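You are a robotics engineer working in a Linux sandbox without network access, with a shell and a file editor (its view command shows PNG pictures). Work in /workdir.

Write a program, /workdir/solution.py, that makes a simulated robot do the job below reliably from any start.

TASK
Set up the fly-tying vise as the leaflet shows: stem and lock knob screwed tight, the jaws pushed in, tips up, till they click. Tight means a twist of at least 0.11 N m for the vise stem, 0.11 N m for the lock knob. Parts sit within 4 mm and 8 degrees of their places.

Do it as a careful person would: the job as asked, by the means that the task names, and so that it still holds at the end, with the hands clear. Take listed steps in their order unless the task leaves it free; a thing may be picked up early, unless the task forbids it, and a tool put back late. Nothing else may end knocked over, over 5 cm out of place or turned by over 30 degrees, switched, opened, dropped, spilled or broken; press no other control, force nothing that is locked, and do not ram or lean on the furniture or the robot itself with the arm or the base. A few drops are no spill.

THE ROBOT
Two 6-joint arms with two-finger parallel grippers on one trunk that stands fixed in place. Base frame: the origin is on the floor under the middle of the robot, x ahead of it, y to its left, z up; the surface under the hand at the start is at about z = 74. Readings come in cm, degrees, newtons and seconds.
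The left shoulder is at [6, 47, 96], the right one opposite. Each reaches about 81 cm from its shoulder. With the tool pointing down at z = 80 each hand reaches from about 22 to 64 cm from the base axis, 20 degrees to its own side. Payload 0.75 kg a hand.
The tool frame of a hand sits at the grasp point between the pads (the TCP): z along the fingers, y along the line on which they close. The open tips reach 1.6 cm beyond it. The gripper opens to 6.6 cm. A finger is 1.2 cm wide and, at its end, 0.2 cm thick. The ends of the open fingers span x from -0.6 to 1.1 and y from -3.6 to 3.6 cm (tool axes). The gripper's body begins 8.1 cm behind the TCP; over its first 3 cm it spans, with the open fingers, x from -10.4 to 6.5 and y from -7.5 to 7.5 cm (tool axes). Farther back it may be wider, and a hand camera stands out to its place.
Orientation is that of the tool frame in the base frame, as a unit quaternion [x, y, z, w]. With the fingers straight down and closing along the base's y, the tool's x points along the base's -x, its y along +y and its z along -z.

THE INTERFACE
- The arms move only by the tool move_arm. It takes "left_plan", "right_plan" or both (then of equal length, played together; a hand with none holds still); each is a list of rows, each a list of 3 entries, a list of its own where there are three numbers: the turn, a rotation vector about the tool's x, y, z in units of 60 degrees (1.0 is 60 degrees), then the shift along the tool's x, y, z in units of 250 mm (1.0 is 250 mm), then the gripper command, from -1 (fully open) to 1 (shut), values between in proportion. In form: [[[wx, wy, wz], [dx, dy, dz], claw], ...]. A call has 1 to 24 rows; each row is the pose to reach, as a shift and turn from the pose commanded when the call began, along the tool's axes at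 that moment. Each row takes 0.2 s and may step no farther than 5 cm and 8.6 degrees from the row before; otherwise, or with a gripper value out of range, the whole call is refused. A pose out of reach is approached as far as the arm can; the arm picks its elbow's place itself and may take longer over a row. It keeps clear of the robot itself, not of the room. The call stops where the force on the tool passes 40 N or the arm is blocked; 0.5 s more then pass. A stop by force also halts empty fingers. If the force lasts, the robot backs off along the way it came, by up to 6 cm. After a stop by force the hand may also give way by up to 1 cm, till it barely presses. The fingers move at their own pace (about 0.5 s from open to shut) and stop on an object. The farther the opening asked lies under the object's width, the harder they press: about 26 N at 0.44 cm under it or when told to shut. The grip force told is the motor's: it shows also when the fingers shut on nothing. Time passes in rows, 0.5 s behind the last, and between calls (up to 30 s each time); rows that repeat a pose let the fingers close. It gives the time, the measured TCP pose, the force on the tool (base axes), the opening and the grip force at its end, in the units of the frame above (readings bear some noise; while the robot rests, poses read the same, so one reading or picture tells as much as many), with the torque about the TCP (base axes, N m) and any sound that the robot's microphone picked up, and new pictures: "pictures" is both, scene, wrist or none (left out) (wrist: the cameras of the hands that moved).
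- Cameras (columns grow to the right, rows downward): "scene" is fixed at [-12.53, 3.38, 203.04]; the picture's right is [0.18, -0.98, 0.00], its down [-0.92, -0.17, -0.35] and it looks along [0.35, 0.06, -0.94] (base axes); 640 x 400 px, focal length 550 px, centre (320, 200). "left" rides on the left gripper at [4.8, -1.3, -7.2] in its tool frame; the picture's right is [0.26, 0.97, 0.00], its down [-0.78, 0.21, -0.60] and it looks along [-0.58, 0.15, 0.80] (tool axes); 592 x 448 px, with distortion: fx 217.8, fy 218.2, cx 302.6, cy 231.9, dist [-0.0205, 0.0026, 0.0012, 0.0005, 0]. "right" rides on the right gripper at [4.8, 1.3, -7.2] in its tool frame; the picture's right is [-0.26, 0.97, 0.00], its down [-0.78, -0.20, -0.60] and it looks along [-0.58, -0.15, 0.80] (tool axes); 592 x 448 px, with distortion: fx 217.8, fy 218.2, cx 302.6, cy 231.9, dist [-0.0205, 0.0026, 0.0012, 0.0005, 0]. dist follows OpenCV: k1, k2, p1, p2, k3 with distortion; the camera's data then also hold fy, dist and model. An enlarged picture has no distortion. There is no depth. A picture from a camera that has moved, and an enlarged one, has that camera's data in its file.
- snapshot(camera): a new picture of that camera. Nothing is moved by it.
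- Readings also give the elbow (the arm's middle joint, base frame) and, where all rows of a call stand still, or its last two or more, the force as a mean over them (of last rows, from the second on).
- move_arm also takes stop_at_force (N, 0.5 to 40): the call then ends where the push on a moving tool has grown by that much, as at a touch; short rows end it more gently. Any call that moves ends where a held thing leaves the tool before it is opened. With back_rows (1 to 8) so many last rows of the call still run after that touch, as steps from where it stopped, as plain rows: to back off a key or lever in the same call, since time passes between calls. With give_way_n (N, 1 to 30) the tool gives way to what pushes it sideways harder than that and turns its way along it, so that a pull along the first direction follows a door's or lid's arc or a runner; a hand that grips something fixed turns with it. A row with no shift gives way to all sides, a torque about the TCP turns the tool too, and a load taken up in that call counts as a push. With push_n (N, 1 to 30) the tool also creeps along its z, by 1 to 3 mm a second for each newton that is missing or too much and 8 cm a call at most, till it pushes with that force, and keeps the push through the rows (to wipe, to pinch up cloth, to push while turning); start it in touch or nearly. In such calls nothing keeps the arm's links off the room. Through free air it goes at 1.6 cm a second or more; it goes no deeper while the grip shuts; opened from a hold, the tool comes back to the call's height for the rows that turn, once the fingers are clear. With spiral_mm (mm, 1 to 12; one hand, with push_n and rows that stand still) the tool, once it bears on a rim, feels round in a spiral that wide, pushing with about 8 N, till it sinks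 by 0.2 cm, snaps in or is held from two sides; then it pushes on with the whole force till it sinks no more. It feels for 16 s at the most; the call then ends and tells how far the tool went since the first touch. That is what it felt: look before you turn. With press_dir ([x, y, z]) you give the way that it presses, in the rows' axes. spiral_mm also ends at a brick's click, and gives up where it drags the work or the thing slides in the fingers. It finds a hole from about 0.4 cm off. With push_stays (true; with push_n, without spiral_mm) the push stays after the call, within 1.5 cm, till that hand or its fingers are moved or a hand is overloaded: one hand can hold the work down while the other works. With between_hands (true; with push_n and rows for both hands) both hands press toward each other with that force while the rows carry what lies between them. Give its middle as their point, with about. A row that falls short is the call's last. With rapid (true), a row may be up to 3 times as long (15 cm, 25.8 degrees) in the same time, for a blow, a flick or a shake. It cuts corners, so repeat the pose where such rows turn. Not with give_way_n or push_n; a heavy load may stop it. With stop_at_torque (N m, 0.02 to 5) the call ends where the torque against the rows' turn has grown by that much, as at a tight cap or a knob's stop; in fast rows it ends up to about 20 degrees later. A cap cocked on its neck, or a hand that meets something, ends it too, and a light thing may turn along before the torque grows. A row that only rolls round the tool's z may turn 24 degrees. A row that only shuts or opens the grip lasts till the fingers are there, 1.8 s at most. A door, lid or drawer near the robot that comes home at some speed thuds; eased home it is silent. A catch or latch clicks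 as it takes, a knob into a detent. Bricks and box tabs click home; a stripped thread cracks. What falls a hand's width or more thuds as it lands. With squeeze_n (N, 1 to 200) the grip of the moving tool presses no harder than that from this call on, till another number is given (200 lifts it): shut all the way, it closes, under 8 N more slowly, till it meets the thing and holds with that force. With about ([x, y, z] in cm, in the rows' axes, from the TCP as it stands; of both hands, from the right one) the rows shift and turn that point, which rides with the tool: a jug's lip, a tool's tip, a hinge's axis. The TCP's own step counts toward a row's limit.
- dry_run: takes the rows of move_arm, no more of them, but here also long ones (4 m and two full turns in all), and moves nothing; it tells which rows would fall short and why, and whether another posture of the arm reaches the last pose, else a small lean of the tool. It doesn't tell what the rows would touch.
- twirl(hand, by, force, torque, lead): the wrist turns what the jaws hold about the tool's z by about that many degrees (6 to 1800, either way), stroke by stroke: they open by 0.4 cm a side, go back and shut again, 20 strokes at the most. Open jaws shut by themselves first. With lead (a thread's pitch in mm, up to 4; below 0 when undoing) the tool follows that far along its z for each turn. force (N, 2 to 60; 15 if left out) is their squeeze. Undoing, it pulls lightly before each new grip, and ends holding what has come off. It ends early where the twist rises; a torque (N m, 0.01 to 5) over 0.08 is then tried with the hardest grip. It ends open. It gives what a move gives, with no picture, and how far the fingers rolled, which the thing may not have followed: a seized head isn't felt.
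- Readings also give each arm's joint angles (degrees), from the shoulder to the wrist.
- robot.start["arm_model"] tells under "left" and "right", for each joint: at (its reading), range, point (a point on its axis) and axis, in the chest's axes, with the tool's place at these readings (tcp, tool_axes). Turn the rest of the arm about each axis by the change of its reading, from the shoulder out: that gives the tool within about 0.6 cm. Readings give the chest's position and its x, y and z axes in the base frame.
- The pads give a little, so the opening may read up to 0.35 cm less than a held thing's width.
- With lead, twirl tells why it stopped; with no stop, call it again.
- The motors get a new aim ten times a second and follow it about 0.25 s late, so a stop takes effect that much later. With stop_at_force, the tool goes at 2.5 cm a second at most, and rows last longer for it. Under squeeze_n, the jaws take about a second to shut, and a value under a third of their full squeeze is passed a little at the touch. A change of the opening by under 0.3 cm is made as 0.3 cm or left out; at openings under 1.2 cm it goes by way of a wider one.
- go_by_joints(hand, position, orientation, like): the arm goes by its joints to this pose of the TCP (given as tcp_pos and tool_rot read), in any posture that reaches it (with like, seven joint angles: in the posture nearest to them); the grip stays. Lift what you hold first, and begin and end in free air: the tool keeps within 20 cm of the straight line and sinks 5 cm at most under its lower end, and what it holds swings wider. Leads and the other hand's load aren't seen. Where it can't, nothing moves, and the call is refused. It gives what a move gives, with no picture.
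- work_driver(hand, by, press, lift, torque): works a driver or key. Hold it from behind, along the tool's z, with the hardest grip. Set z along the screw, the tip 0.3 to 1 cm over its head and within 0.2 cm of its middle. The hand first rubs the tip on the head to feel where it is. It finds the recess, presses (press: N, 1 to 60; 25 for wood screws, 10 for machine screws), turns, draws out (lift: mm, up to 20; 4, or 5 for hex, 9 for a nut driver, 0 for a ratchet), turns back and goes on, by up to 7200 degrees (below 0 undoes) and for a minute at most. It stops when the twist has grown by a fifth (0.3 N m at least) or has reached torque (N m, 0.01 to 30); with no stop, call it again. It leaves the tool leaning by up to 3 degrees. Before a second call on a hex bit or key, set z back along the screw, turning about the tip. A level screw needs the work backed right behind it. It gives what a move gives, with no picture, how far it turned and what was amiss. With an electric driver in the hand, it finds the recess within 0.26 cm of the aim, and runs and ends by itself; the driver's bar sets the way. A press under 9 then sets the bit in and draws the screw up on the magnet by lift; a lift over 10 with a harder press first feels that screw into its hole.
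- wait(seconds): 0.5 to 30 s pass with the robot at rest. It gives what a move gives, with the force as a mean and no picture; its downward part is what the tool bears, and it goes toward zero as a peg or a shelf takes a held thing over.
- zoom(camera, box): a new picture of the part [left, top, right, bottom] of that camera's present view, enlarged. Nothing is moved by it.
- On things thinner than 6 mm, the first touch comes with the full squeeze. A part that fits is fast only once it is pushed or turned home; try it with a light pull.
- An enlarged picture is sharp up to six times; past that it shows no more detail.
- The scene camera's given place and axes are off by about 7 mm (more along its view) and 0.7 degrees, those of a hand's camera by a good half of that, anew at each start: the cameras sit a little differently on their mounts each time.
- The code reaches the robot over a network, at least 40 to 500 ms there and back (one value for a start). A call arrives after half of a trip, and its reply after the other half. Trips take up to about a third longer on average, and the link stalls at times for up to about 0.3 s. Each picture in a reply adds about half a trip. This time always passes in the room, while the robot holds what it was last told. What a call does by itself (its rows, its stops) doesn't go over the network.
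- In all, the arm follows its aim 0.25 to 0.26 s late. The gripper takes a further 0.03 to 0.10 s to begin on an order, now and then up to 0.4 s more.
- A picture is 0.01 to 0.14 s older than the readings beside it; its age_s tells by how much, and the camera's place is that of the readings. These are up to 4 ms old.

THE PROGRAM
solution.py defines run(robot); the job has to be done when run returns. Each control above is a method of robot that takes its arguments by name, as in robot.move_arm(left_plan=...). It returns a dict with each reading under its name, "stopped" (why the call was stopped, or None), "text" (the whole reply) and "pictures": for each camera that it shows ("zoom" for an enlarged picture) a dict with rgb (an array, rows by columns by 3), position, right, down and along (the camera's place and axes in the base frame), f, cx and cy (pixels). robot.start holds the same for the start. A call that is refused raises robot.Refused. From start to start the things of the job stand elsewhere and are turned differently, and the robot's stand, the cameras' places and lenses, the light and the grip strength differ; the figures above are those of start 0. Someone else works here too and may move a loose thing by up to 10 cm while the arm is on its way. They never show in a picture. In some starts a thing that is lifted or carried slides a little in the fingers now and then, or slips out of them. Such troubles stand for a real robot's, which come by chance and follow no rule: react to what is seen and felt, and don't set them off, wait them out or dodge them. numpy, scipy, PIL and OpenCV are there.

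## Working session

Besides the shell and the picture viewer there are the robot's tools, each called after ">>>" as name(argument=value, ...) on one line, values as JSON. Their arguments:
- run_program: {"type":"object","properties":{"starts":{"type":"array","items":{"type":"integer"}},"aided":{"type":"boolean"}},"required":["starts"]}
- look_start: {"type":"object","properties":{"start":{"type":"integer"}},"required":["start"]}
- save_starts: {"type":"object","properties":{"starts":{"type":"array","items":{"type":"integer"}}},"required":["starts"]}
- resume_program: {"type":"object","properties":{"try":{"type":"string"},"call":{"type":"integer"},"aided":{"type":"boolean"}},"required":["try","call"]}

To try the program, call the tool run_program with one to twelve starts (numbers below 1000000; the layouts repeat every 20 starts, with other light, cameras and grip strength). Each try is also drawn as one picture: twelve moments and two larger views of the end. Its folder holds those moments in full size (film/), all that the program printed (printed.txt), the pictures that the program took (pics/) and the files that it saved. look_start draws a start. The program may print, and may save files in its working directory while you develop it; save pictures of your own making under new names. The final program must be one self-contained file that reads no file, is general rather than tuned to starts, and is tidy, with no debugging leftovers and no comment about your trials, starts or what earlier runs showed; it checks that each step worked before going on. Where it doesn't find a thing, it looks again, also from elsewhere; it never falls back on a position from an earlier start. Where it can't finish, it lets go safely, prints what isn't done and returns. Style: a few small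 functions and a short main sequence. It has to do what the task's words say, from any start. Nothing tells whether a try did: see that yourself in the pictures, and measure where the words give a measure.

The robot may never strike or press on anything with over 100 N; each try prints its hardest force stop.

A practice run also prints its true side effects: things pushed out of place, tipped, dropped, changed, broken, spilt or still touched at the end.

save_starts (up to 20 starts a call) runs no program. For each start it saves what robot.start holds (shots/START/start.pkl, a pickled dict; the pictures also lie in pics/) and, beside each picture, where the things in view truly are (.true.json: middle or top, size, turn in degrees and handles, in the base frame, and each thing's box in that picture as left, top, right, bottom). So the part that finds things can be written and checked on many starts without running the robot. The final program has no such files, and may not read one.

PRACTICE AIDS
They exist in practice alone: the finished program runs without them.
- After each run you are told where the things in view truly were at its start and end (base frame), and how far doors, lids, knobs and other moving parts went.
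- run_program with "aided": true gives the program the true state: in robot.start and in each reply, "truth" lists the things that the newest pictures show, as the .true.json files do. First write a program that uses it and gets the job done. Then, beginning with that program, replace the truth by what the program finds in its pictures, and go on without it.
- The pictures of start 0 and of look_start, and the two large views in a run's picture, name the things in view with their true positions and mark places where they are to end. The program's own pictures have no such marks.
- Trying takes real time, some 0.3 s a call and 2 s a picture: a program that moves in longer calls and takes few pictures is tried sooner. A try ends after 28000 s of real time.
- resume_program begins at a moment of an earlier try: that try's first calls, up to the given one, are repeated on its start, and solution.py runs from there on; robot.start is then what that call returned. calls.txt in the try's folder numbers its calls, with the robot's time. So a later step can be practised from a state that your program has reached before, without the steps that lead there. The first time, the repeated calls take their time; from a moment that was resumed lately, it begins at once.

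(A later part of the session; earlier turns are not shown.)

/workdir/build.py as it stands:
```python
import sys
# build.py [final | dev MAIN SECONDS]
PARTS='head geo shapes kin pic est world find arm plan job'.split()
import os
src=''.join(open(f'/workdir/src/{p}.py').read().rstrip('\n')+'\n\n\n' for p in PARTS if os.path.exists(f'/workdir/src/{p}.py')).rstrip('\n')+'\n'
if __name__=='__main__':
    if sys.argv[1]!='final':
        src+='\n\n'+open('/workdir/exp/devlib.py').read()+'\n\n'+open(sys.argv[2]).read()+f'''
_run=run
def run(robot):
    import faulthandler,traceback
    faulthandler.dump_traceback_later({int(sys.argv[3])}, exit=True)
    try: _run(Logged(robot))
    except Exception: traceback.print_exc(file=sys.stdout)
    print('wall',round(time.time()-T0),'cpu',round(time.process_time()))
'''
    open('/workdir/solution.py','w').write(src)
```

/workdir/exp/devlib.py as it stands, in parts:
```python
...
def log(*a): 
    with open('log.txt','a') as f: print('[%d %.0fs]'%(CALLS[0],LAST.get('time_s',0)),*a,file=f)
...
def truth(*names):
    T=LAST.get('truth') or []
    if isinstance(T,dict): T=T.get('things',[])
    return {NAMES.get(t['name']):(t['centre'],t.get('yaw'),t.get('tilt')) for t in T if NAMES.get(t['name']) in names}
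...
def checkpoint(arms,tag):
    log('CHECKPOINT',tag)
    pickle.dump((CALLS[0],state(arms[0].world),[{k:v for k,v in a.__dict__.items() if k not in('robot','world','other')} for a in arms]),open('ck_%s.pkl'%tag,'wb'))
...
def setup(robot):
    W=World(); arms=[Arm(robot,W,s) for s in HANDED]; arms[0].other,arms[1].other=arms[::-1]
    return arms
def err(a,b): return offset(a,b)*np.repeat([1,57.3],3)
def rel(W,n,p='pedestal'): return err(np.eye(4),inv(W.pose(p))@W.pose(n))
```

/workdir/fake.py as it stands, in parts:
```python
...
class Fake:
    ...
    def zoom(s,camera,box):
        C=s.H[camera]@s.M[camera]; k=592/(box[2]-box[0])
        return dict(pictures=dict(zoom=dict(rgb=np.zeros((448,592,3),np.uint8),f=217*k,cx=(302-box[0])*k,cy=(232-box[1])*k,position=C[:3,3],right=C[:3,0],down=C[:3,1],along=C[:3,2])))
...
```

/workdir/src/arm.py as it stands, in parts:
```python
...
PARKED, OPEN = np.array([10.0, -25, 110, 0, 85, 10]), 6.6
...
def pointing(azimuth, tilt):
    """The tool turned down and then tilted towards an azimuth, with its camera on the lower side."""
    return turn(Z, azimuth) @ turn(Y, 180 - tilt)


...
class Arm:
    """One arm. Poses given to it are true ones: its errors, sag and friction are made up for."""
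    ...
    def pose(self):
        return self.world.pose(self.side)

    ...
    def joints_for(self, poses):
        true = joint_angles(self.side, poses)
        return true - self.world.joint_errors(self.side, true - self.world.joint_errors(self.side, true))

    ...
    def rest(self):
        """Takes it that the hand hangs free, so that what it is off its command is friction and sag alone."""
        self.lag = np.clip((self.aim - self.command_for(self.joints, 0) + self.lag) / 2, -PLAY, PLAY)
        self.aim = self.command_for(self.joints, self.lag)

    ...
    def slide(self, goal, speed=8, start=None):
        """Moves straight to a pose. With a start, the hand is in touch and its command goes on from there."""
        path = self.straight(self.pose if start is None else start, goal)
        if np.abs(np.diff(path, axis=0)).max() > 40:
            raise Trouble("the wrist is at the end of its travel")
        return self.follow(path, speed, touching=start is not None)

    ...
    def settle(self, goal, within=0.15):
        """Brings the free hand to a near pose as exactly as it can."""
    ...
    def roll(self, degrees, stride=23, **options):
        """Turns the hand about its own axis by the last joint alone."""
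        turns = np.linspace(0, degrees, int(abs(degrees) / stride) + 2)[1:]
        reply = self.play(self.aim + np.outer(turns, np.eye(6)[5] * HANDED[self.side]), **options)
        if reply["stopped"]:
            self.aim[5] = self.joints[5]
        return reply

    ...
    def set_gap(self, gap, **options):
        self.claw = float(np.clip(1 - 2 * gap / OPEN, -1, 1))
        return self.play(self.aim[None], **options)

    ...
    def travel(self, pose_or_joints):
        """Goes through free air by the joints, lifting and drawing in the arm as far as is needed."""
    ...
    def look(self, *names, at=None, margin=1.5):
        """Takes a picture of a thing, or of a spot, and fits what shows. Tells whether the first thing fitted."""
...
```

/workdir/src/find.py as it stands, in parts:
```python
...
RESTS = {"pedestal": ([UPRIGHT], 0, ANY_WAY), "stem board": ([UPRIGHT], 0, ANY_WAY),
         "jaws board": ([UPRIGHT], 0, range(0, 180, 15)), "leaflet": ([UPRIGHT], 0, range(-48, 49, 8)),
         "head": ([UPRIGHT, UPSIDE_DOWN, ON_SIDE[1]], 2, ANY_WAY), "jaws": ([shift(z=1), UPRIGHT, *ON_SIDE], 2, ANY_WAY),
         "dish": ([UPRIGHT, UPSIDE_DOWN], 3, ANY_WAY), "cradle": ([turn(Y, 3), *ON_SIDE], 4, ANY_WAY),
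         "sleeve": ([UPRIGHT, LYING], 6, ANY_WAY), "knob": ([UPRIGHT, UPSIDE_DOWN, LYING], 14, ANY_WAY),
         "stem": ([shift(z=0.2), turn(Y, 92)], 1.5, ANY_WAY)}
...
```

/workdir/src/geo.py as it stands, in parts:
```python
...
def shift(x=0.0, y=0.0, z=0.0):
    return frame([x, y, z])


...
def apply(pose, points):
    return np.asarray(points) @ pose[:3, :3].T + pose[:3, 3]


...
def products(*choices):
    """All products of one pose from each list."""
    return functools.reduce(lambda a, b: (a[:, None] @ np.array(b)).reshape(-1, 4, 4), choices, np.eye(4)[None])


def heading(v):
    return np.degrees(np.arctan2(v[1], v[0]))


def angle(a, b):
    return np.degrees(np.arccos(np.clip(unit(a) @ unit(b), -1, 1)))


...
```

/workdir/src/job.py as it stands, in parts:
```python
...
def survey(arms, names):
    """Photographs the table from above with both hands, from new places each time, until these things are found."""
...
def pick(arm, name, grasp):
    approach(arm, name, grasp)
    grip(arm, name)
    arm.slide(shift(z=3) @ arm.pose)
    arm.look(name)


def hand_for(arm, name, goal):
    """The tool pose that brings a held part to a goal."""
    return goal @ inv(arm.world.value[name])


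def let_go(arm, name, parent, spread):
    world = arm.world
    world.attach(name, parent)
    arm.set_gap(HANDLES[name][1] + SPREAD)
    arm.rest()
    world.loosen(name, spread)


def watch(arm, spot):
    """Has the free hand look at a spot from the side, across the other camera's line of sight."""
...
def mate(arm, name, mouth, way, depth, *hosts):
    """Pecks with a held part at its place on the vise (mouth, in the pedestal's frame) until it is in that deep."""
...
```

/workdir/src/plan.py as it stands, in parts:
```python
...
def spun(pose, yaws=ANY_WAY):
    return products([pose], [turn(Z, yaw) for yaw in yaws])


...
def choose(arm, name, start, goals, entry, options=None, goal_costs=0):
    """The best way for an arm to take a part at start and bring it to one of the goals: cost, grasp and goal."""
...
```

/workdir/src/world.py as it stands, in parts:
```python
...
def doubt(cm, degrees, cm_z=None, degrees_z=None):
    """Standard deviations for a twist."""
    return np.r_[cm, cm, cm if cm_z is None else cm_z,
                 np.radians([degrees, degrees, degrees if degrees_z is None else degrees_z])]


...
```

```bash
cd /workdir
cat > exp/tw4.py <<'E'
def run(robot):
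    arms=setup(robot); L,R=arms; W=L.world
    survey(arms,list(RESTS)); checkpoint(arms,'survey')
    P=W.pose('pedestal')
    c,g,goal=choose(R,'stem',W.pose('stem'),spun(P@shift(z=2.4)),shift(z=1.5)); log('plan',c,g[:3,3],angle(-g[:3,2],Z)*np.sign(-g[2,0]))
    pick(R,'stem',g); log('gap',R.gap,'in hand',err(inv(g),W.value['stem']),truth('stem'),heading(W.pose('stem')[:3,0]))
    R.travel(hand_for(R,'stem',shift(z=2.5)@goal))
    log('watch',watch(L,apply(W.pose('pedestal'),[0,0,3.2])))
    R.look('stem','pedestal');L.look('stem','pedestal')
    mate(R,'stem',shift(z=2.8),-Z,0.35,'pedestal'); log('IN',rel(W,'stem'),truth('stem','pedestal'))
    R.rest(); R.slide(R.pose)
    let_go(R,'stem','pedestal',doubt(0.05,1,0.1,30)); R.slide(R.pose@shift(z=-8)); L.travel(PARKED)
    log('watch',watch(R,apply(W.pose('stem'),[0,0,15]))); R.look('stem',at=apply(W.pose('stem'),[0,0,15.6]),margin=3); log(rel(W,'stem'),truth('stem','pedestal'))
    def grasp():
        opts=products([shift(z=16.4)],spun(np.eye(4),range(0,360,90)),[pointing(0,0)]); q=L.joints_for(W.pose('stem')@opts); return W.pose('stem')@opts[np.argmin(abs(q[:,5]))]
    L.set_gap(2.4); L.travel(grasp()@shift(z=-6))
    L.look('stem','pedestal'); L.slide(grasp()@shift(z=-2)); L.look('stem','pedestal'); L.settle(grasp()); L.look('stem','pedestal'); L.settle(grasp()); log('hand',err(grasp(),L.pose),rel(W,'stem'))
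    checkpoint(arms,'twirl')
    def show(tag,r):
        robot.zoom(camera='right',box=[0,0,592,448])
        log(tag,'q5 %.1f lag %.2f gap %.2f z %.2f'%(L.joints[5],(L.aim-L.joints)[5],L.gap,L.pose[2,3]),r['left_wrist_torque'][2],r['left_contact_force'],truth('stem','pedestal'))
    def screw(sign):
        tot=0
        for k in range(8):
            L.set_gap(0); q=L.joints[5]; r=L.roll(sign*165+q,stop_at_torque=0.12); tot+=q-L.joints[5]
            if r['stopped']: break
            L.set_gap(2.2); L.roll(-270*sign)
        show('screwed %.0f'%tot,r)
    show('grip',L.set_gap(0))
    screw(1); show('more',L.roll(8))
    L.set_gap(2.2); L.roll(-8); L.set_gap(0); L.roll(-35) if L.joints[5]<130 else None
    screw(-1); show('more',L.roll(-5)); L.roll(7)
    L.rest(); P0=L.pose; show('lift',L.slide(shift(z=0.35)@P0,3))
    show('turn',L.roll(-40 if L.joints[5]<100 else 50))
    show('down',L.slide(shift(z=-0.7)@L.pose,3)); L.rest()
    screw(1); show('more',L.roll(8))
    show('open',L.set_gap(2.4))
E
python3 build.py dev exp/tw4.py 700
```

```text
(no output)
```

>>> run_program(starts=[1,17], aided=true)

```text
start 1: the program ran to its end; ended at 279 s after 171 calls; force stops 0; side effects: none; picture: runs/019_start1/film.png
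truly, at the start (base frame, cm): vise pedestal middle [40.5, 14.0, 75.4], turned -98.0 degrees; clippings dish middle [37.4, 36.7, 75.8], turned 117.0 degrees; spacer sleeve middle [34.5, 0.9, 77.2], turned -72.0 degrees; bobbin cradle middle [52.6, 26.3, 76.1], turned 100.0 degrees; rotary head middle [37.0, -6.9, 75.9], turned 77.0 degrees; vise stem middle [44.5, -14.8, 83.8], turned -88.0 degrees; lock knob middle [45.1, -1.4, 75.5], turned -99.0 degrees; vise jaws middle [44.2, 41.6, 77.2], turned 77.0 degrees; vise stem board middle [40.3, -9.9, 75.0], turned -88.0 degrees; vise jaws board middle [38.1, 41.6, 74.9], turned -84.0 degrees; leaflet middle [66.6, 13.6, 87.3], turned -90.0 degrees
truly, at the end (base frame, cm): vise pedestal middle [39.9, 13.8, 75.4], turned -102.0 degrees; clippings dish middle [37.4, 36.7, 75.8], turned 117.0 degrees; spacer sleeve middle [34.5, 0.9, 77.2], turned -72.0 degrees; bobbin cradle middle [52.6, 26.3, 76.1], turned 100.0 degrees; rotary head middle [37.0, -6.9, 75.9], turned 86.0 degrees; vise stem middle [39.0, 9.9, 84.6], turned -173.0 degrees; lock knob middle [45.1, -1.5, 75.5], turned -99.0 degrees; vise jaws middle [44.2, 41.6, 77.2], turned 77.0 degrees; vise stem board middle [40.3, -10.0, 75.0], turned -88.0 degrees; leaflet middle [66.6, 13.6, 87.3], turned -90.0 degrees; vise jaws board middle [38.1, 41.6, 74.9], turned -84.0 degrees
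wall 274 cpu 40

start 17: the program ran to its end; ended at 325 s after 171 calls; force stops 0; side effects: none; picture: runs/019_start17/film.png
truly, at the start (base frame, cm): vise pedestal middle [36.3, 16.0, 75.4], turned -178.0 degrees; clippings dish middle [53.7, 48.2, 75.0], turned 66.0 degrees; spacer sleeve middle [44.9, 4.7, 78.0], turned -106.0 degrees; bobbin cradle middle [34.9, 43.8, 76.9], turned -171.0 degrees; rotary head middle [36.0, 0.1, 75.9], turned 69.0 degrees; vise stem middle [42.7, -8.4, 83.8], turned -93.0 degrees; lock knob middle [37.5, -10.9, 75.5], turned -93.0 degrees; vise jaws middle [44.0, 41.8, 77.2], turned 77.0 degrees; vise stem board middle [38.9, -3.2, 75.0], turned -93.0 degrees; vise jaws board middle [38.0, 42.9, 74.9], turned -95.0 degrees; leaflet middle [66.0, 11.9, 87.3], turned -76.0 degrees
truly, at the end (base frame, cm): vise pedestal middle [34.0, 13.9, 75.4], turned -172.0 degrees; clippings dish middle [53.7, 48.2, 75.0], turned 66.0 degrees; spacer sleeve middle [44.9, 4.6, 78.0], turned -106.0 degrees; bobbin cradle middle [34.9, 43.8, 76.9], turned -171.0 degrees; rotary head middle [35.9, 0.1, 75.9], turned 79.0 degrees; vise stem middle [30.0, 13.3, 84.6], turned -85.0 degrees; vise jaws middle [44.0, 41.8, 77.2], turned 77.0 degrees; vise stem board middle [38.8, -3.2, 75.0], turned -94.0 degrees; vise jaws board middle [38.0, 42.9, 74.9], turned -95.0 degrees; leaflet middle [66.0, 11.9, 87.3], turned -76.0 degrees
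wall 253 cpu 32
```

```bash
cd /workdir; for d in runs/019*; do echo $d; grep -v 'look ' $d/log.txt | cut -c1-260; done
```

```text
runs/019_start1
[19 17s] CHECKPOINT survey
[19 17s] plan 1.1899964726276357 [-0.04  0.16  6.61] 34.00000000000001
[28 50s] gap 1.12 in hand [-0.02  0.03 -0.27 -0.18 -0.    0.23] {'stem': ([44.5, -14.8, 86.3], -87.0, 0)} 3.849845172657766
[30 57s] watch True
[38 65s] peck stem [-0.3   0.1  -0.02] trim [0. 0. 0.] [-2.4, -3.0, 6.3]
[45 75s] peck stem [ 0.34  0.12 -0.01] trim [ 0.18 -0.06  0.  ] [-2.1, -3.2, 4.0]
[51 82s] peck stem [ 0.01  0.   -0.5 ] trim [-0.02 -0.13  0.  ] [-4.1, -5.6, 8.4]
[51 82s] IN [   0.01    0.      2.3     0.44    0.16 -119.22] {'pedestal': ([40.4, 14.0, 75.4], -98.0, 0), 'stem': ([39.9, 10.1, 85.1], -127.0, 0)}
[56 94s] watch True
[57 94s] [   0.09   -0.11    2.34    0.2     0.59 -119.56] {'pedestal': ([40.4, 14.0, 75.4], -98.0, 0), 'stem': ([39.9, 10.0, 85.1], -127.0, 0)}
[67 108s] hand [ 0.06  0.05 -0.08 -0.03  0.22 -0.04] [  -0.     -0.03    2.21    0.     -0.14 -119.1 ]
[67 108s] CHECKPOINT twirl
[69 110s] grip q5 9.2 lag 0.18 gap 0.73 z 92.48 0.02 [-1.0, 0.8, 0.0] {'pedestal': ([40.4, 14.0, 75.4], -98.0, 0), 'stem': ([39.9, 10.0, 85.1], -127.0, 0)}
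[91 152s]    ! move_arm stopped in row 10 (left hand): the torque grew by the amount asked; the commanded pose is now the measured one ['stopped in row 10 (left hand): the torque grew by the amount asked; the commanded pose is now the measured one']
[92 152s] screwed 1435 q5 -81.0 lag 0.00 gap 0.73 z 92.41 -0.14 [-0.3, 1.7, 1.4] {'pedestal': ([40.4, 14.0, 75.4], -98.0, 0), 'stem': ([39.9, 10.0, 84.6], -127.0, 0)}
[94 153s] more q5 -87.7 lag -1.30 gap 0.73 z 92.41 0.25 [1.4, 0.0, 1.8] {'pedestal': ([40.4, 14.0, 75.4], -98.0, 0), 'stem': ([39.9, 10.0, 84.6], -127.0, 0)}
[131 220s] screwed -2093 q5 -104.7 lag -0.97 gap 2.21 z 92.52 -0.01 [-0.9, 0.9, 0.0] {'pedestal': ([40.4, 14.0, 75.4], -98.0, 0), 'stem': ([39.9, 10.0, 85.1], -152.0, 0)}
[133 220s] more q5 -100.7 lag 0.03 gap 2.21 z 92.52 -0.02 [0.4, -0.4, -1.0] {'pedestal': ([40.4, 14.0, 75.4], -98.0, 0), 'stem': ([39.9, 10.0, 85.1], -152.0, 0)}
[136 222s] lift q5 -107.0 lag -0.08 gap 2.21 z 93.04 0.0 [0.8, 0.7, -1.6] {'pedestal': ([40.4, 14.0, 75.4], -98.0, 0), 'stem': ([39.9, 10.0, 85.1], -152.0, 0)}
[138 223s] turn q5 -68.0 lag 0.91 gap 2.21 z 93.22 -0.01 [-0.6, 1.2, -2.2] {'pedestal': ([40.4, 14.0, 75.4], -98.0, 0), 'stem': ([39.9, 10.0, 85.1], -152.0, 0)}
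[140 225s] down q5 -68.0 lag -0.04 gap 2.21 z 92.43 0.01 [0.1, -0.6, 1.7] {'pedestal': ([40.4, 14.0, 75.4], -98.0, 0), 'stem': ([39.9, 10.0, 85.1], -152.0, 0)}
[166 277s]    ! move_arm stopped in row 4 (left hand): the torque grew by the amount asked; the commanded pose is now the measured one ['stopped in row 4 (left hand): the torque grew by the amount asked; the commanded pose is now the measured one']
[167 277s] screwed 1490 q5 57.7 lag 0.00 gap 0.73 z 91.82 -0.29 [-1.1, 1.7, 2.4] {'pedestal': ([39.9, 13.8, 75.4], -102.0, 0), 'stem': ([39.0, 9.9, 84.6], -170.0, 0)}
[169 278s] more q5 52.0 lag -2.29 gap 0.73 z 91.82 0.25 [-1.5, -0.1, 0.2] {'pedestal': ([39.9, 13.8, 75.4], -102.0, 0), 'stem': ([39.0, 9.9, 84.6], -173.0, 0)}
[171 279s] open q5 51.2 lag -1.50 gap 2.41 z 91.81 0.04 [0.7, -1.6, 0.1] {'pedestal': ([39.9, 13.8, 75.4], -102.0, 0), 'stem': ([39.0, 9.9, 84.6], -173.0, 0)}
runs/019_start17
[19 23s] CHECKPOINT survey
[19 23s] plan 1.3624018734481498 [-0.04  0.14  6.63] 42.00000000000001
[28 56s] gap 1.1 in hand [ 0.06 -0.06 -0.16  0.6  -0.71 -0.24] {'stem': ([42.4, -8.5, 86.4], -93.0, 0)} -2.505075401297024
[30 64s] watch True
[38 73s] peck stem [-0.03 -0.04 -0.46] trim [0. 0. 0.] [-5.0, -13.0, 9.8]
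[38 73s] IN [ -0.03  -0.04   2.34  -0.35   0.06 -15.32] {'pedestal': ([36.2, 16.0, 75.4], -178.0, 0), 'stem': ([32.2, 15.8, 85.1], -103.0, 0)}
[43 85s] watch True
[44 85s] [  0.05   0.01   2.3    0.24  -0.2  -14.34] {'pedestal': ([36.2, 16.0, 75.4], -178.0, 0), 'stem': ([32.2, 15.8, 85.1], -103.0, 0)}
[51 95s] hand [ 0.02  0.04 -0.12 -0.11 -0.05  0.42] [  0.    -0.01   2.24   0.13   0.23 -15.22]
[51 95s] CHECKPOINT twirl
[53 97s] grip q5 38.6 lag -0.21 gap 0.73 z 92.41 0.03 [0.2, -2.1, 2.8] {'pedestal': ([36.2, 16.0, 75.4], -178.0, 0), 'stem': ([32.2, 15.8, 85.1], -103.0, 0)}
[86 169s] screwed 2086 q5 104.9 lag 0.80 gap 2.20 z 92.15 0.05 [0.7, 0.7, -0.5] {'pedestal': ([34.0, 13.9, 75.4], -172.0, 0), 'stem': ([30.0, 13.3, 84.6], -85.0, 0)}
[88 170s] more q5 98.0 lag -0.34 gap 2.20 z 92.15 0.03 [-0.5, 0.1, 0.1] {'pedestal': ([34.0, 13.9, 75.4], -172.0, 0), 'stem': ([30.0, 13.3, 84.6], -85.0, 0)}
[125 243s] screwed -1908 q5 -104.8 lag -0.11 gap 2.20 z 91.89 -0.05 [-0.3, 0.1, -0.3] {'pedestal': ([34.0, 13.9, 75.4], -172.0, 0), 'stem': ([30.0, 13.3, 84.6], -85.0, 0)}
[127 244s] more q5 -100.6 lag 0.67 gap 2.20 z 91.89 -0.03 [0.7, 1.1, -0.9] {'pedestal': ([34.0, 13.9, 75.4], -172.0, 0), 'stem': ([30.0, 13.3, 84.6], -85.0, 0)}
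[130 247s] lift q5 -107.1 lag -0.03 gap 2.20 z 92.71 0.0 [0.3, -1.0, -1.2] {'pedestal': ([34.0, 13.9, 75.4], -172.0, 0), 'stem': ([30.0, 13.3, 84.6], -85.0, 0)}
[132 249s] turn q5 -68.1 lag 0.98 gap 2.20 z 92.74 -0.03 [0.6, 1.1, -1.3] {'pedestal': ([34.0, 13.9, 75.4], -172.0, 0), 'stem': ([30.0, 13.3, 84.6], -85.0, 0)}
[134 251s] down q5 -68.1 lag -0.03 gap 2.20 z 91.92 -0.01 [0.3, 0.6, 0.9] {'pedestal': ([34.0, 13.9, 75.4], -172.0, 0), 'stem': ([30.0, 13.3, 84.6], -85.0, 0)}
[167 321s] screwed 1979 q5 104.3 lag 0.90 gap 2.20 z 91.45 0.05 [0.6, -0.4, 1.1] {'pedestal': ([34.0, 13.9, 75.4], -172.0, 0), 'stem': ([30.0, 13.3, 84.6], -85.0, 0)}
[169 322s] more q5 97.7 lag -0.51 gap 2.20 z 91.46 0.03 [0.7, -0.4, -0.4] {'pedestal': ([34.0, 13.9, 75.4], -172.0, 0), 'stem': ([30.0, 13.3, 84.6], -85.0, 0)}
[171 324s] open q5 97.2 lag 0.00 gap 2.51 z 91.46 0.01 [-1.4, 0.1, -0.6] {'pedestal': ([34.0, 13.9, 75.4], -172.0, 0), 'stem': ([30.0, 13.3, 84.6], -85.0, 0)}
```

```bash
cd /workdir && wc -l src/*.py exp/*.py build.py
```

```text
  227 src/arm.py
   59 src/base0.py
   91 src/est.py
   89 src/find.py
  160 src/geo.py
   17 src/head.py
  121 src/job.py
   71 src/kin.py
   22 src/kin0.py
   87 src/pic.py
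   65 src/plan.py
   67 src/shapes.py
  192 src/world.py
   34 exp/cal1.py
   55 exp/devlib.py
   23 exp/fine.py
   19 exp/fine2.py
   28 exp/fric.py
   24 exp/stem1.py
   12 exp/stem2.py
   27 exp/stem3.py
   19 exp/stem4.py
   13 exp/survey.py
   31 exp/survey1.py
   50 exp/survey2.py
   15 exp/tw1.py
   24 exp/tw2.py
   17 exp/tw3.py
   37 exp/tw4.py
   17 build.py
 1713 total
```

```bash
cd /workdir && cat src/head.py src/geo.py src/shapes.py src/kin.py
```

```text
"""Sets up the fly-tying vise with two soft arms, guided by models of the parts fitted to the hand cameras' pictures."""

import copy
import functools
import itertools

import cv2
import numpy as np
from numpy.linalg import inv, norm
from scipy.spatial import ConvexHull
from scipy.spatial.transform import Rotation


class Trouble(Exception):
    """A step did not work out."""


# ---------------------------------------------------------------- geometry (cm, degrees, 4x4 poses)

X, Y, Z = np.eye(3)


def unit(v):
    return np.asarray(v, float) / norm(v)


def frame(position, axes=np.eye(3)):
    pose = np.eye(4)
    pose[:3, :3], pose[:3, 3] = axes, position
    return pose


def shift(x=0.0, y=0.0, z=0.0):
    return frame([x, y, z])


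def turn(axis, degrees):
    return frame(np.zeros(3), Rotation.from_rotvec(unit(axis) * np.radians(degrees)).as_matrix())


def aligning(a, b):
    """The least turn that takes direction a to direction b."""
    return frame(np.zeros(3), Rotation.align_vectors([b], [a])[0].as_matrix())


def apply(pose, points):
    return np.asarray(points) @ pose[:3, :3].T + pose[:3, 3]


def nudge(pose, twist):
    """A pose shifted by twist[:3] and turned about its own origin by twist[3:] (radians)."""
    return frame(pose[:3, 3] + twist[:3], Rotation.from_rotvec(twist[3:]).as_matrix() @ pose[:3, :3])


def offset(start, goal):
    """The twist that nudges start onto goal."""
    return np.r_[goal[:3, 3] - start[:3, 3], Rotation.from_matrix(goal[:3, :3] @ start[:3, :3].T).as_rotvec()]


def distance(a, b):
    """How far apart two poses are, with ten degrees counted as a centimetre."""
    return norm(offset(a, b) * np.repeat([1, 5.7], 3))


def products(*choices):
    """All products of one pose from each list."""
    return functools.reduce(lambda a, b: (a[:, None] @ np.array(b)).reshape(-1, 4, 4), choices, np.eye(4)[None])


def heading(v):
    return np.degrees(np.arctan2(v[1], v[0]))


def angle(a, b):
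    return np.degrees(np.arccos(np.clip(unit(a) @ unit(b), -1, 1)))


def wrap(degrees, period=360.0):
    return (degrees + period / 2) % period - period / 2


def circle(radius, z, x=0.0, sides=28):
    a = np.arange(sides) * 2 * np.pi / sides
    radius *= 1 + 3.3 / sides ** 2
    return np.c_[x + radius * np.cos(a), radius * np.sin(a), np.full(sides, z)]


def square(half, z):
    return np.array([[half, half, z], [-half, half, z], [-half, -half, z], [half, -half, z]])


def drum(radius, low, high, chamfer=0.0, x=0.0):
    """The corners of an upright cylinder with chamfered rims."""
    rings = {(radius - chamfer, low), (radius, low + chamfer), (radius, high - chamfer), (radius - chamfer, high)}
    return np.vstack([circle(r, z, x) for r, z in sorted(rings)])


def rod(start, end, radius):
    axis = np.subtract(end, start)
    return apply(frame(start) @ aligning(Z, axis), np.vstack([circle(radius, z, sides=14) for z in (0, norm(axis))]))


def block(xs, ys, zs, bevel=0.0):
    """The corners of a box with bevelled edges."""
    corners = np.array(list(itertools.product(xs, ys, zs)), float)
    inward = np.sign(corners.mean(0) - corners) * bevel
    return np.unique(np.vstack([corners + inward * (1 - axis) for axis in np.eye(3)]), axis=0)


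def mirrored(corners):
    return np.vstack([corners, np.multiply(corners, [1, -1, 1])])


class Solid:
    """A convex piece. It hides things and blocks the hand; if it has a paint, its edges are sought in pictures."""

    def __init__(self, points, paint=None, creases=True):
        self.points, self.paint, self.hull = np.asarray(points, float), paint, ConvexHull(points)
        self.planes = np.unique(self.hull.equations.round(4), axis=0)
        self.centre = (self.points.min(0) + self.points.max(0)) / 2
        self.radius = norm(self.points - self.centre, axis=1).max()
        face, corner = np.divmod(np.arange(self.hull.neighbors.size), 3)
        other = self.hull.neighbors.ravel()
        normals = self.hull.equations[face, :3], self.hull.equations[other, :3]
        ends = [self.points[self.hull.simplices[face, (corner + k) % 3]] for k in (1, 2)]
        bend = (normals[0] * normals[1]).sum(1)
        real = (face < other) & (bend < 0.9999)
        self.edges = np.stack([*ends, *normals], axis=1)[real]
        self.sharp = (bend[real] < 0.85) & creases

    def mark(self, line, normal):
        """Adds a closed line drawn on one face, such as the rim of a hole."""
        normals = np.tile(normal, (len(line), 1))
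        self.edges = np.concatenate([self.edges, np.stack([line, np.roll(line, 1, 0), normals, normals], axis=1)])
        self.sharp = np.r_[self.sharp, np.ones(len(line), bool)]
        return self

    def cloud(self):
        """Points spread over the surface."""
        spacing = 0.6 if self.paint else 1.3
        n = int(2 * self.radius / spacing) + 1
        weights = np.array([(i, j, n - i - j) for i in range(n + 1) for j in range(n + 1 - i)]) / n
        points = np.vstack([self.points, *(weights @ self.points[self.hull.simplices])])
        return points[np.unique(np.round(points / spacing) @ [1, 1e3, 1e6], return_index=True)[1]]

    def gap(self, points):
        return (points @ self.planes[:, :3].T + self.planes[:, 3]).max(-1)

    def hides(self, eye, points):
        """Which of the points lie behind this solid as seen from the eye."""
        rays, middle = points - eye, self.centre - eye
        along = np.clip(rays @ middle / (rays * rays).sum(1), 0, 1)
        near = norm(rays * along[:, None] - middle, axis=1) < self.radius
        slope = rays[near] @ self.planes[:, :3].T + 1e-12
        meet = -(self.planes[:, :3] @ eye + self.planes[:, 3] + 0.015) / slope
        near[near] = np.where(slope < 0, meet, 0).max(1, initial=0) < np.where(slope > 0, meet, 1).min(1, initial=1)
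        return near


def cloud(solids):
    return np.vstack([solid.cloud for solid in solids])


def clearance(points, obstacles, most=3.0):
    """The least distance from the points to the obstacles, a list of poses with their solids."""
    for pose, solids in obstacles:
        local = apply(inv(pose), points)
        low, high = local.min(0) - most, local.max(0) + most
        for solid in solids:
            first, last = solid.hull.min_bound, solid.hull.max_bound
            if (first < high).all() and (last > low).all():
                near = local[((local > first - most) & (local < last + most)).all(1)]
                most = min(most, solid.gap(near).min(initial=most))
    return most


# ---------------------------------------------------------------- the things and the hands

TABLE_HEIGHT, BOARD, PLATE = 74.0, 0.8, 1.65


def tube(radius, bore, height, paint):
    return Solid(drum(radius, 0, height, 0.05), paint, False).mark(circle(bore, height), Z).mark(circle(bore, 0), -Z)


def part_shapes():
    """Parts that go on the stem have its axis as their z and point along x. The first solid is the one looked for."""
    level = shift(z=1.1) @ turn(Y, 90)
    return {
        "table": [Solid(block((18, 110), (-70, 90), (-5, 0))), Solid(block((-20, 19), (-70, 70), (0, 10)))],
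        "pedestal": [Solid(block((-3.5, 11.5), (-5.5, 5.5), (0.04, PLATE), 0.32), "green", False),
                     Solid(drum(1.4, 1.45, 2.8, 0.15), "steel").mark(circle(0.53, 2.8), Z)],
        "stem board": [Solid(block((-9, 9), (-8, 8), (0, 0.73)), "brown"),
                       Solid(drum(1.37, 0.73, 2) + [5, 4, 0], "brown")],
        "jaws board": [Solid(block((-10.5, 10.5), (-9.5, 9.5), (0, 0.73)), "brown")],
        "leaflet": [Solid(mirrored([(0, 21, 0.6), (0.4, 21, 0), (14.9, 21, 26.5), (15.3, 21, 26.3)]), "white", False)],
        "stem": [Solid(drum(0.6, 2.8, 14.6), "steel"), Solid(drum(1.08, 1, 2.8, 0.08), "steel", False).mark(circle(1, 2.8), Z),
                 Solid(np.vstack([circle(0.27, 0), drum(0.38, 0.25, 1)]), "steel", False), Solid(drum(0.28, 16.6, 17.6, 0.07), "steel", False),
                 Solid(np.vstack([square(0.4, 14.6), square(0.4, 16.5), square(0.3, 16.6)]), "steel")],
        "dish": [Solid(drum(3.2, 0, 1.36, x=5.4), "white").mark(circle(2.9, 1.36, 5.4), Z),
                 tube(1.1, 0.62, 2, "white"), Solid(block((1, 2.2), (-0.6, 0.6), (0, 0.9)), "white")],
        "sleeve": [tube(0.9, 0.72, 6.5, "brass")],
        "cradle": [tube(1.09, 0.72, 2, "black"), Solid(rod((1.1, 0, 1.1), (12.6, 0, 1.1), 0.17), "steel", False),
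                   *[Solid(rod((13, 0, 3.7), end, 0.18), "steel", False)
                     for end in ((13, 0, 1.5), (13, 1, 4.65), (13, -1, 4.65))]],
        "head": [Solid(block((1.17, 3.58), (-1.08, 1.08), (0.02, 2.18)), "blue").mark(apply(level, square(0.43, 3.58)), X),
                 Solid(block((-1.17, 1.17), (-1.17, 1.17), (0, 2.2)), "blue")
                 .mark(square(0.44, 2.2), Z).mark(square(0.44, 0), -Z),
                 Solid(apply(level, drum(0.8, -2.4, -1, 0.08)), "brass", False),
                 Solid(rod((-2.95, -0.2, 1.1), (-2.95, -3.4, 1.1), 0.22), "steel", False),
                 Solid(rod((-3.1, -3.4, 1.1), (-4.3, -3.4, 1.1), 0.42), "black", False)],
        "knob": [Solid(drum(1.19, 0.52, 1.5, 0.08), "brass", False).mark(circle(0.29, 1.5), Z),
                 Solid(drum(0.79, 0, 0.52), "brass").mark(circle(0.29, 0), -Z)],
        "jaws": [Solid(block((2, 5.82), (-0.76, 0.76), (-0.77, 0.77), 0.08), "black", False),
                 Solid(block((0, 2), (-0.4, 0.4), (-0.4, 0.4)), "steel"),
                 Solid(mirrored([(2.75, 0.3, 0.77), (5.3, 0.3, 0.77), (2.75, 0.3, 1.15), (5.3, 0.3, 1.3)]), "brass"),
                 Solid(mirrored([(5.82, 0.6, -0.6), (5.82, 0.6, 0.72), (7.3, 0.45, 0.3), (9.2, 0.13, 1.73),
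                                 (9.2, 0.13, 2.02)]), "steel", False)]}


SHAPES = part_shapes()
CORNERS = {name: np.vstack([solid.points for solid in solids]) for name, solids in SHAPES.items()}
HAND_BODY = [Solid(block((-2.7, 3.3), (-7.6, 7.6), (-11.5, -8))), Solid(block((-3, 3), (-3.5, 3.5), (-24, -11.5))),
             Solid(mirrored([(-10.6, 2.4, -9.8), (-10, 2.4, -14.6), (-6, 2.4, -8.7), (-2.7, 2.4, -11), (-2.7, 2.4, -14)])),
             Solid(mirrored([(3.3, 2.3, -7.4), (3.3, 2.3, -9), (5.6, 2.3, -9.2), (6.7, 2.3, -7.9), (5.6, 2.3, -6.9)]))]


@functools.lru_cache(200)
def fingers(gap):
    tip = [(x, y, 1.6) for x in (-0.2, 0.8) for y in (0.03, 0.2)]
    root = [(-2.25, 0.58, -4.5), (-2.25, 2.6, -4.5), (2.15, 0.58, -4.5), (2.15, 2.6, -4.5)]
    pieces = (np.array(tip + root), "black"), (block((-2.7, 3.1), (0.55, 3.3), (-8.2, -4), 0.5), None)
    return [Solid((points + [0, gap / 2, 0]) * [1, s, 1], paint, False) for points, paint in pieces for s in (1, -1)]


@functools.lru_cache(200)
def hand_cloud(gap):
    return cloud(fingers(gap) + HAND_BODY)




HAND_CORNERS = np.unique(np.vstack([solid.points for solid in fingers(3) + HAND_BODY]) * [1, 0, 1], axis=0)
# ---------------------------------------------------------------- the arms' kinematics

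UPPER_ARM, FOREARM, HAND, ELBOW_SET = 30.594, 30.0, 20.0, 11.31
HANDED = {"left": -1, "right": 1}
LOWEST, HIGHEST = np.array([-80, -95, 22, -172, 12, -172]), np.array([110, 66, 168, 172, 120, 172])


def spin(axis, degrees):
    """Turn matrices about the y (1) or z (2) axis for any array of angles."""
    cos, sin = np.cos(np.radians(degrees)), np.sin(np.radians(degrees))
    a, b = (axis + 1) % 3, (axis + 2) % 3
    matrix = np.zeros(np.shape(cos) + (3, 3))
    matrix[..., axis, axis], matrix[..., a, a], matrix[..., b, b] = 1, cos, cos
    matrix[..., a, b], matrix[..., b, a] = -sin, sin
    return matrix


def shoulder(side):
    return np.array([6.0, -47.0 * HANDED[side], 96.0])


def hand_pose(side, joints):
    """The tool poses for joint angles (..., 6)."""
    q, sign = np.moveaxis(joints, -1, 0), HANDED[side]
    waist = spin(2, sign * q[0])
    upper, fore = waist @ spin(1, q[1] + ELBOW_SET), waist @ spin(1, q[1] + q[2])
    pose = np.zeros(np.shape(q[0]) + (4, 4))
    pose[..., :3, :3], pose[..., 3, 3] = fore @ spin(2, sign * q[3]) @ spin(1, q[4]) @ spin(2, sign * q[5]), 1
    pose[..., :3, 3] = shoulder(side) + UPPER_ARM * upper[..., 2] + FOREARM * fore[..., 2] + HAND * pose[..., :3, 2]
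    return pose


def joint_angles(side, poses):
    """The joint angles for tool poses (..., 4, 4), with the elbow up and the wrist always bent the same way."""
    sign, out = HANDED[side], np.moveaxis(poses[..., :3, 3] - HAND * poses[..., :3, 2] - shoulder(side), -1, 0)
    span, pitch = norm(out, axis=0), np.degrees(np.arctan2(np.hypot(out[0], out[1]), out[2]))
    at_shoulder, at_wrist = [np.degrees(np.arccos(np.clip((a * a + span ** 2 - b * b) / (2 * a * span), -1, 1)))
                             for a, b in ((UPPER_ARM, FOREARM), (FOREARM, UPPER_ARM))]
    rest = np.swapaxes(spin(2, heading(out)) @ spin(1, pitch + at_wrist), -1, -2) @ poses[..., :3, :3]
    return np.stack([sign * heading(out), pitch - at_shoulder - ELBOW_SET, at_shoulder + at_wrist + ELBOW_SET,
                     sign * heading([rest[..., 0, 2], rest[..., 1, 2]]),
                     np.degrees(np.arccos(np.clip(rest[..., 2, 2], -1, 1))),
                     sign * heading([-rest[..., 2, 0], rest[..., 2, 1]])], axis=-1)


def neighbours(side, joints):
    """The tool pose, and the six poses with one joint turned by a tenth of a degree."""
    return hand_pose(side, joints[..., None, :] + np.vstack([np.zeros(6), np.eye(6) * 0.1]))


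def leverage(side, joints):
    """How far the hand's weight sinks for a turn of each joint, in half metres a radian."""
    poses = neighbours(side, joints)
    heights = poses[..., 2, 3] - 11 * poses[..., 2, 2]
    return (heights[..., :1] - heights[..., 1:]) / np.radians(0.1) / 50


def sharpened(side, joints, pose):
    """Rounded joint readings, made finer by the tool pose read with them."""
    here, *others = neighbours(side, joints)
    weights = np.repeat([6, 30], 3)
    slopes = np.array([offset(here, other) * weights for other in others]) / 0.1
    return joints + np.linalg.solve(slopes @ slopes.T + np.eye(6), slopes @ (offset(here, pose) * weights))


def strain(joints):
    """How awkward postures are: it grows near the joints' limits and a straight wrist, and is endless beyond them."""
    room = np.minimum(joints - LOWEST, HIGHEST - joints)
    return np.where((room > 0).all(-1), np.exp(-np.abs(room) / 12).sum(-1), np.inf)
```

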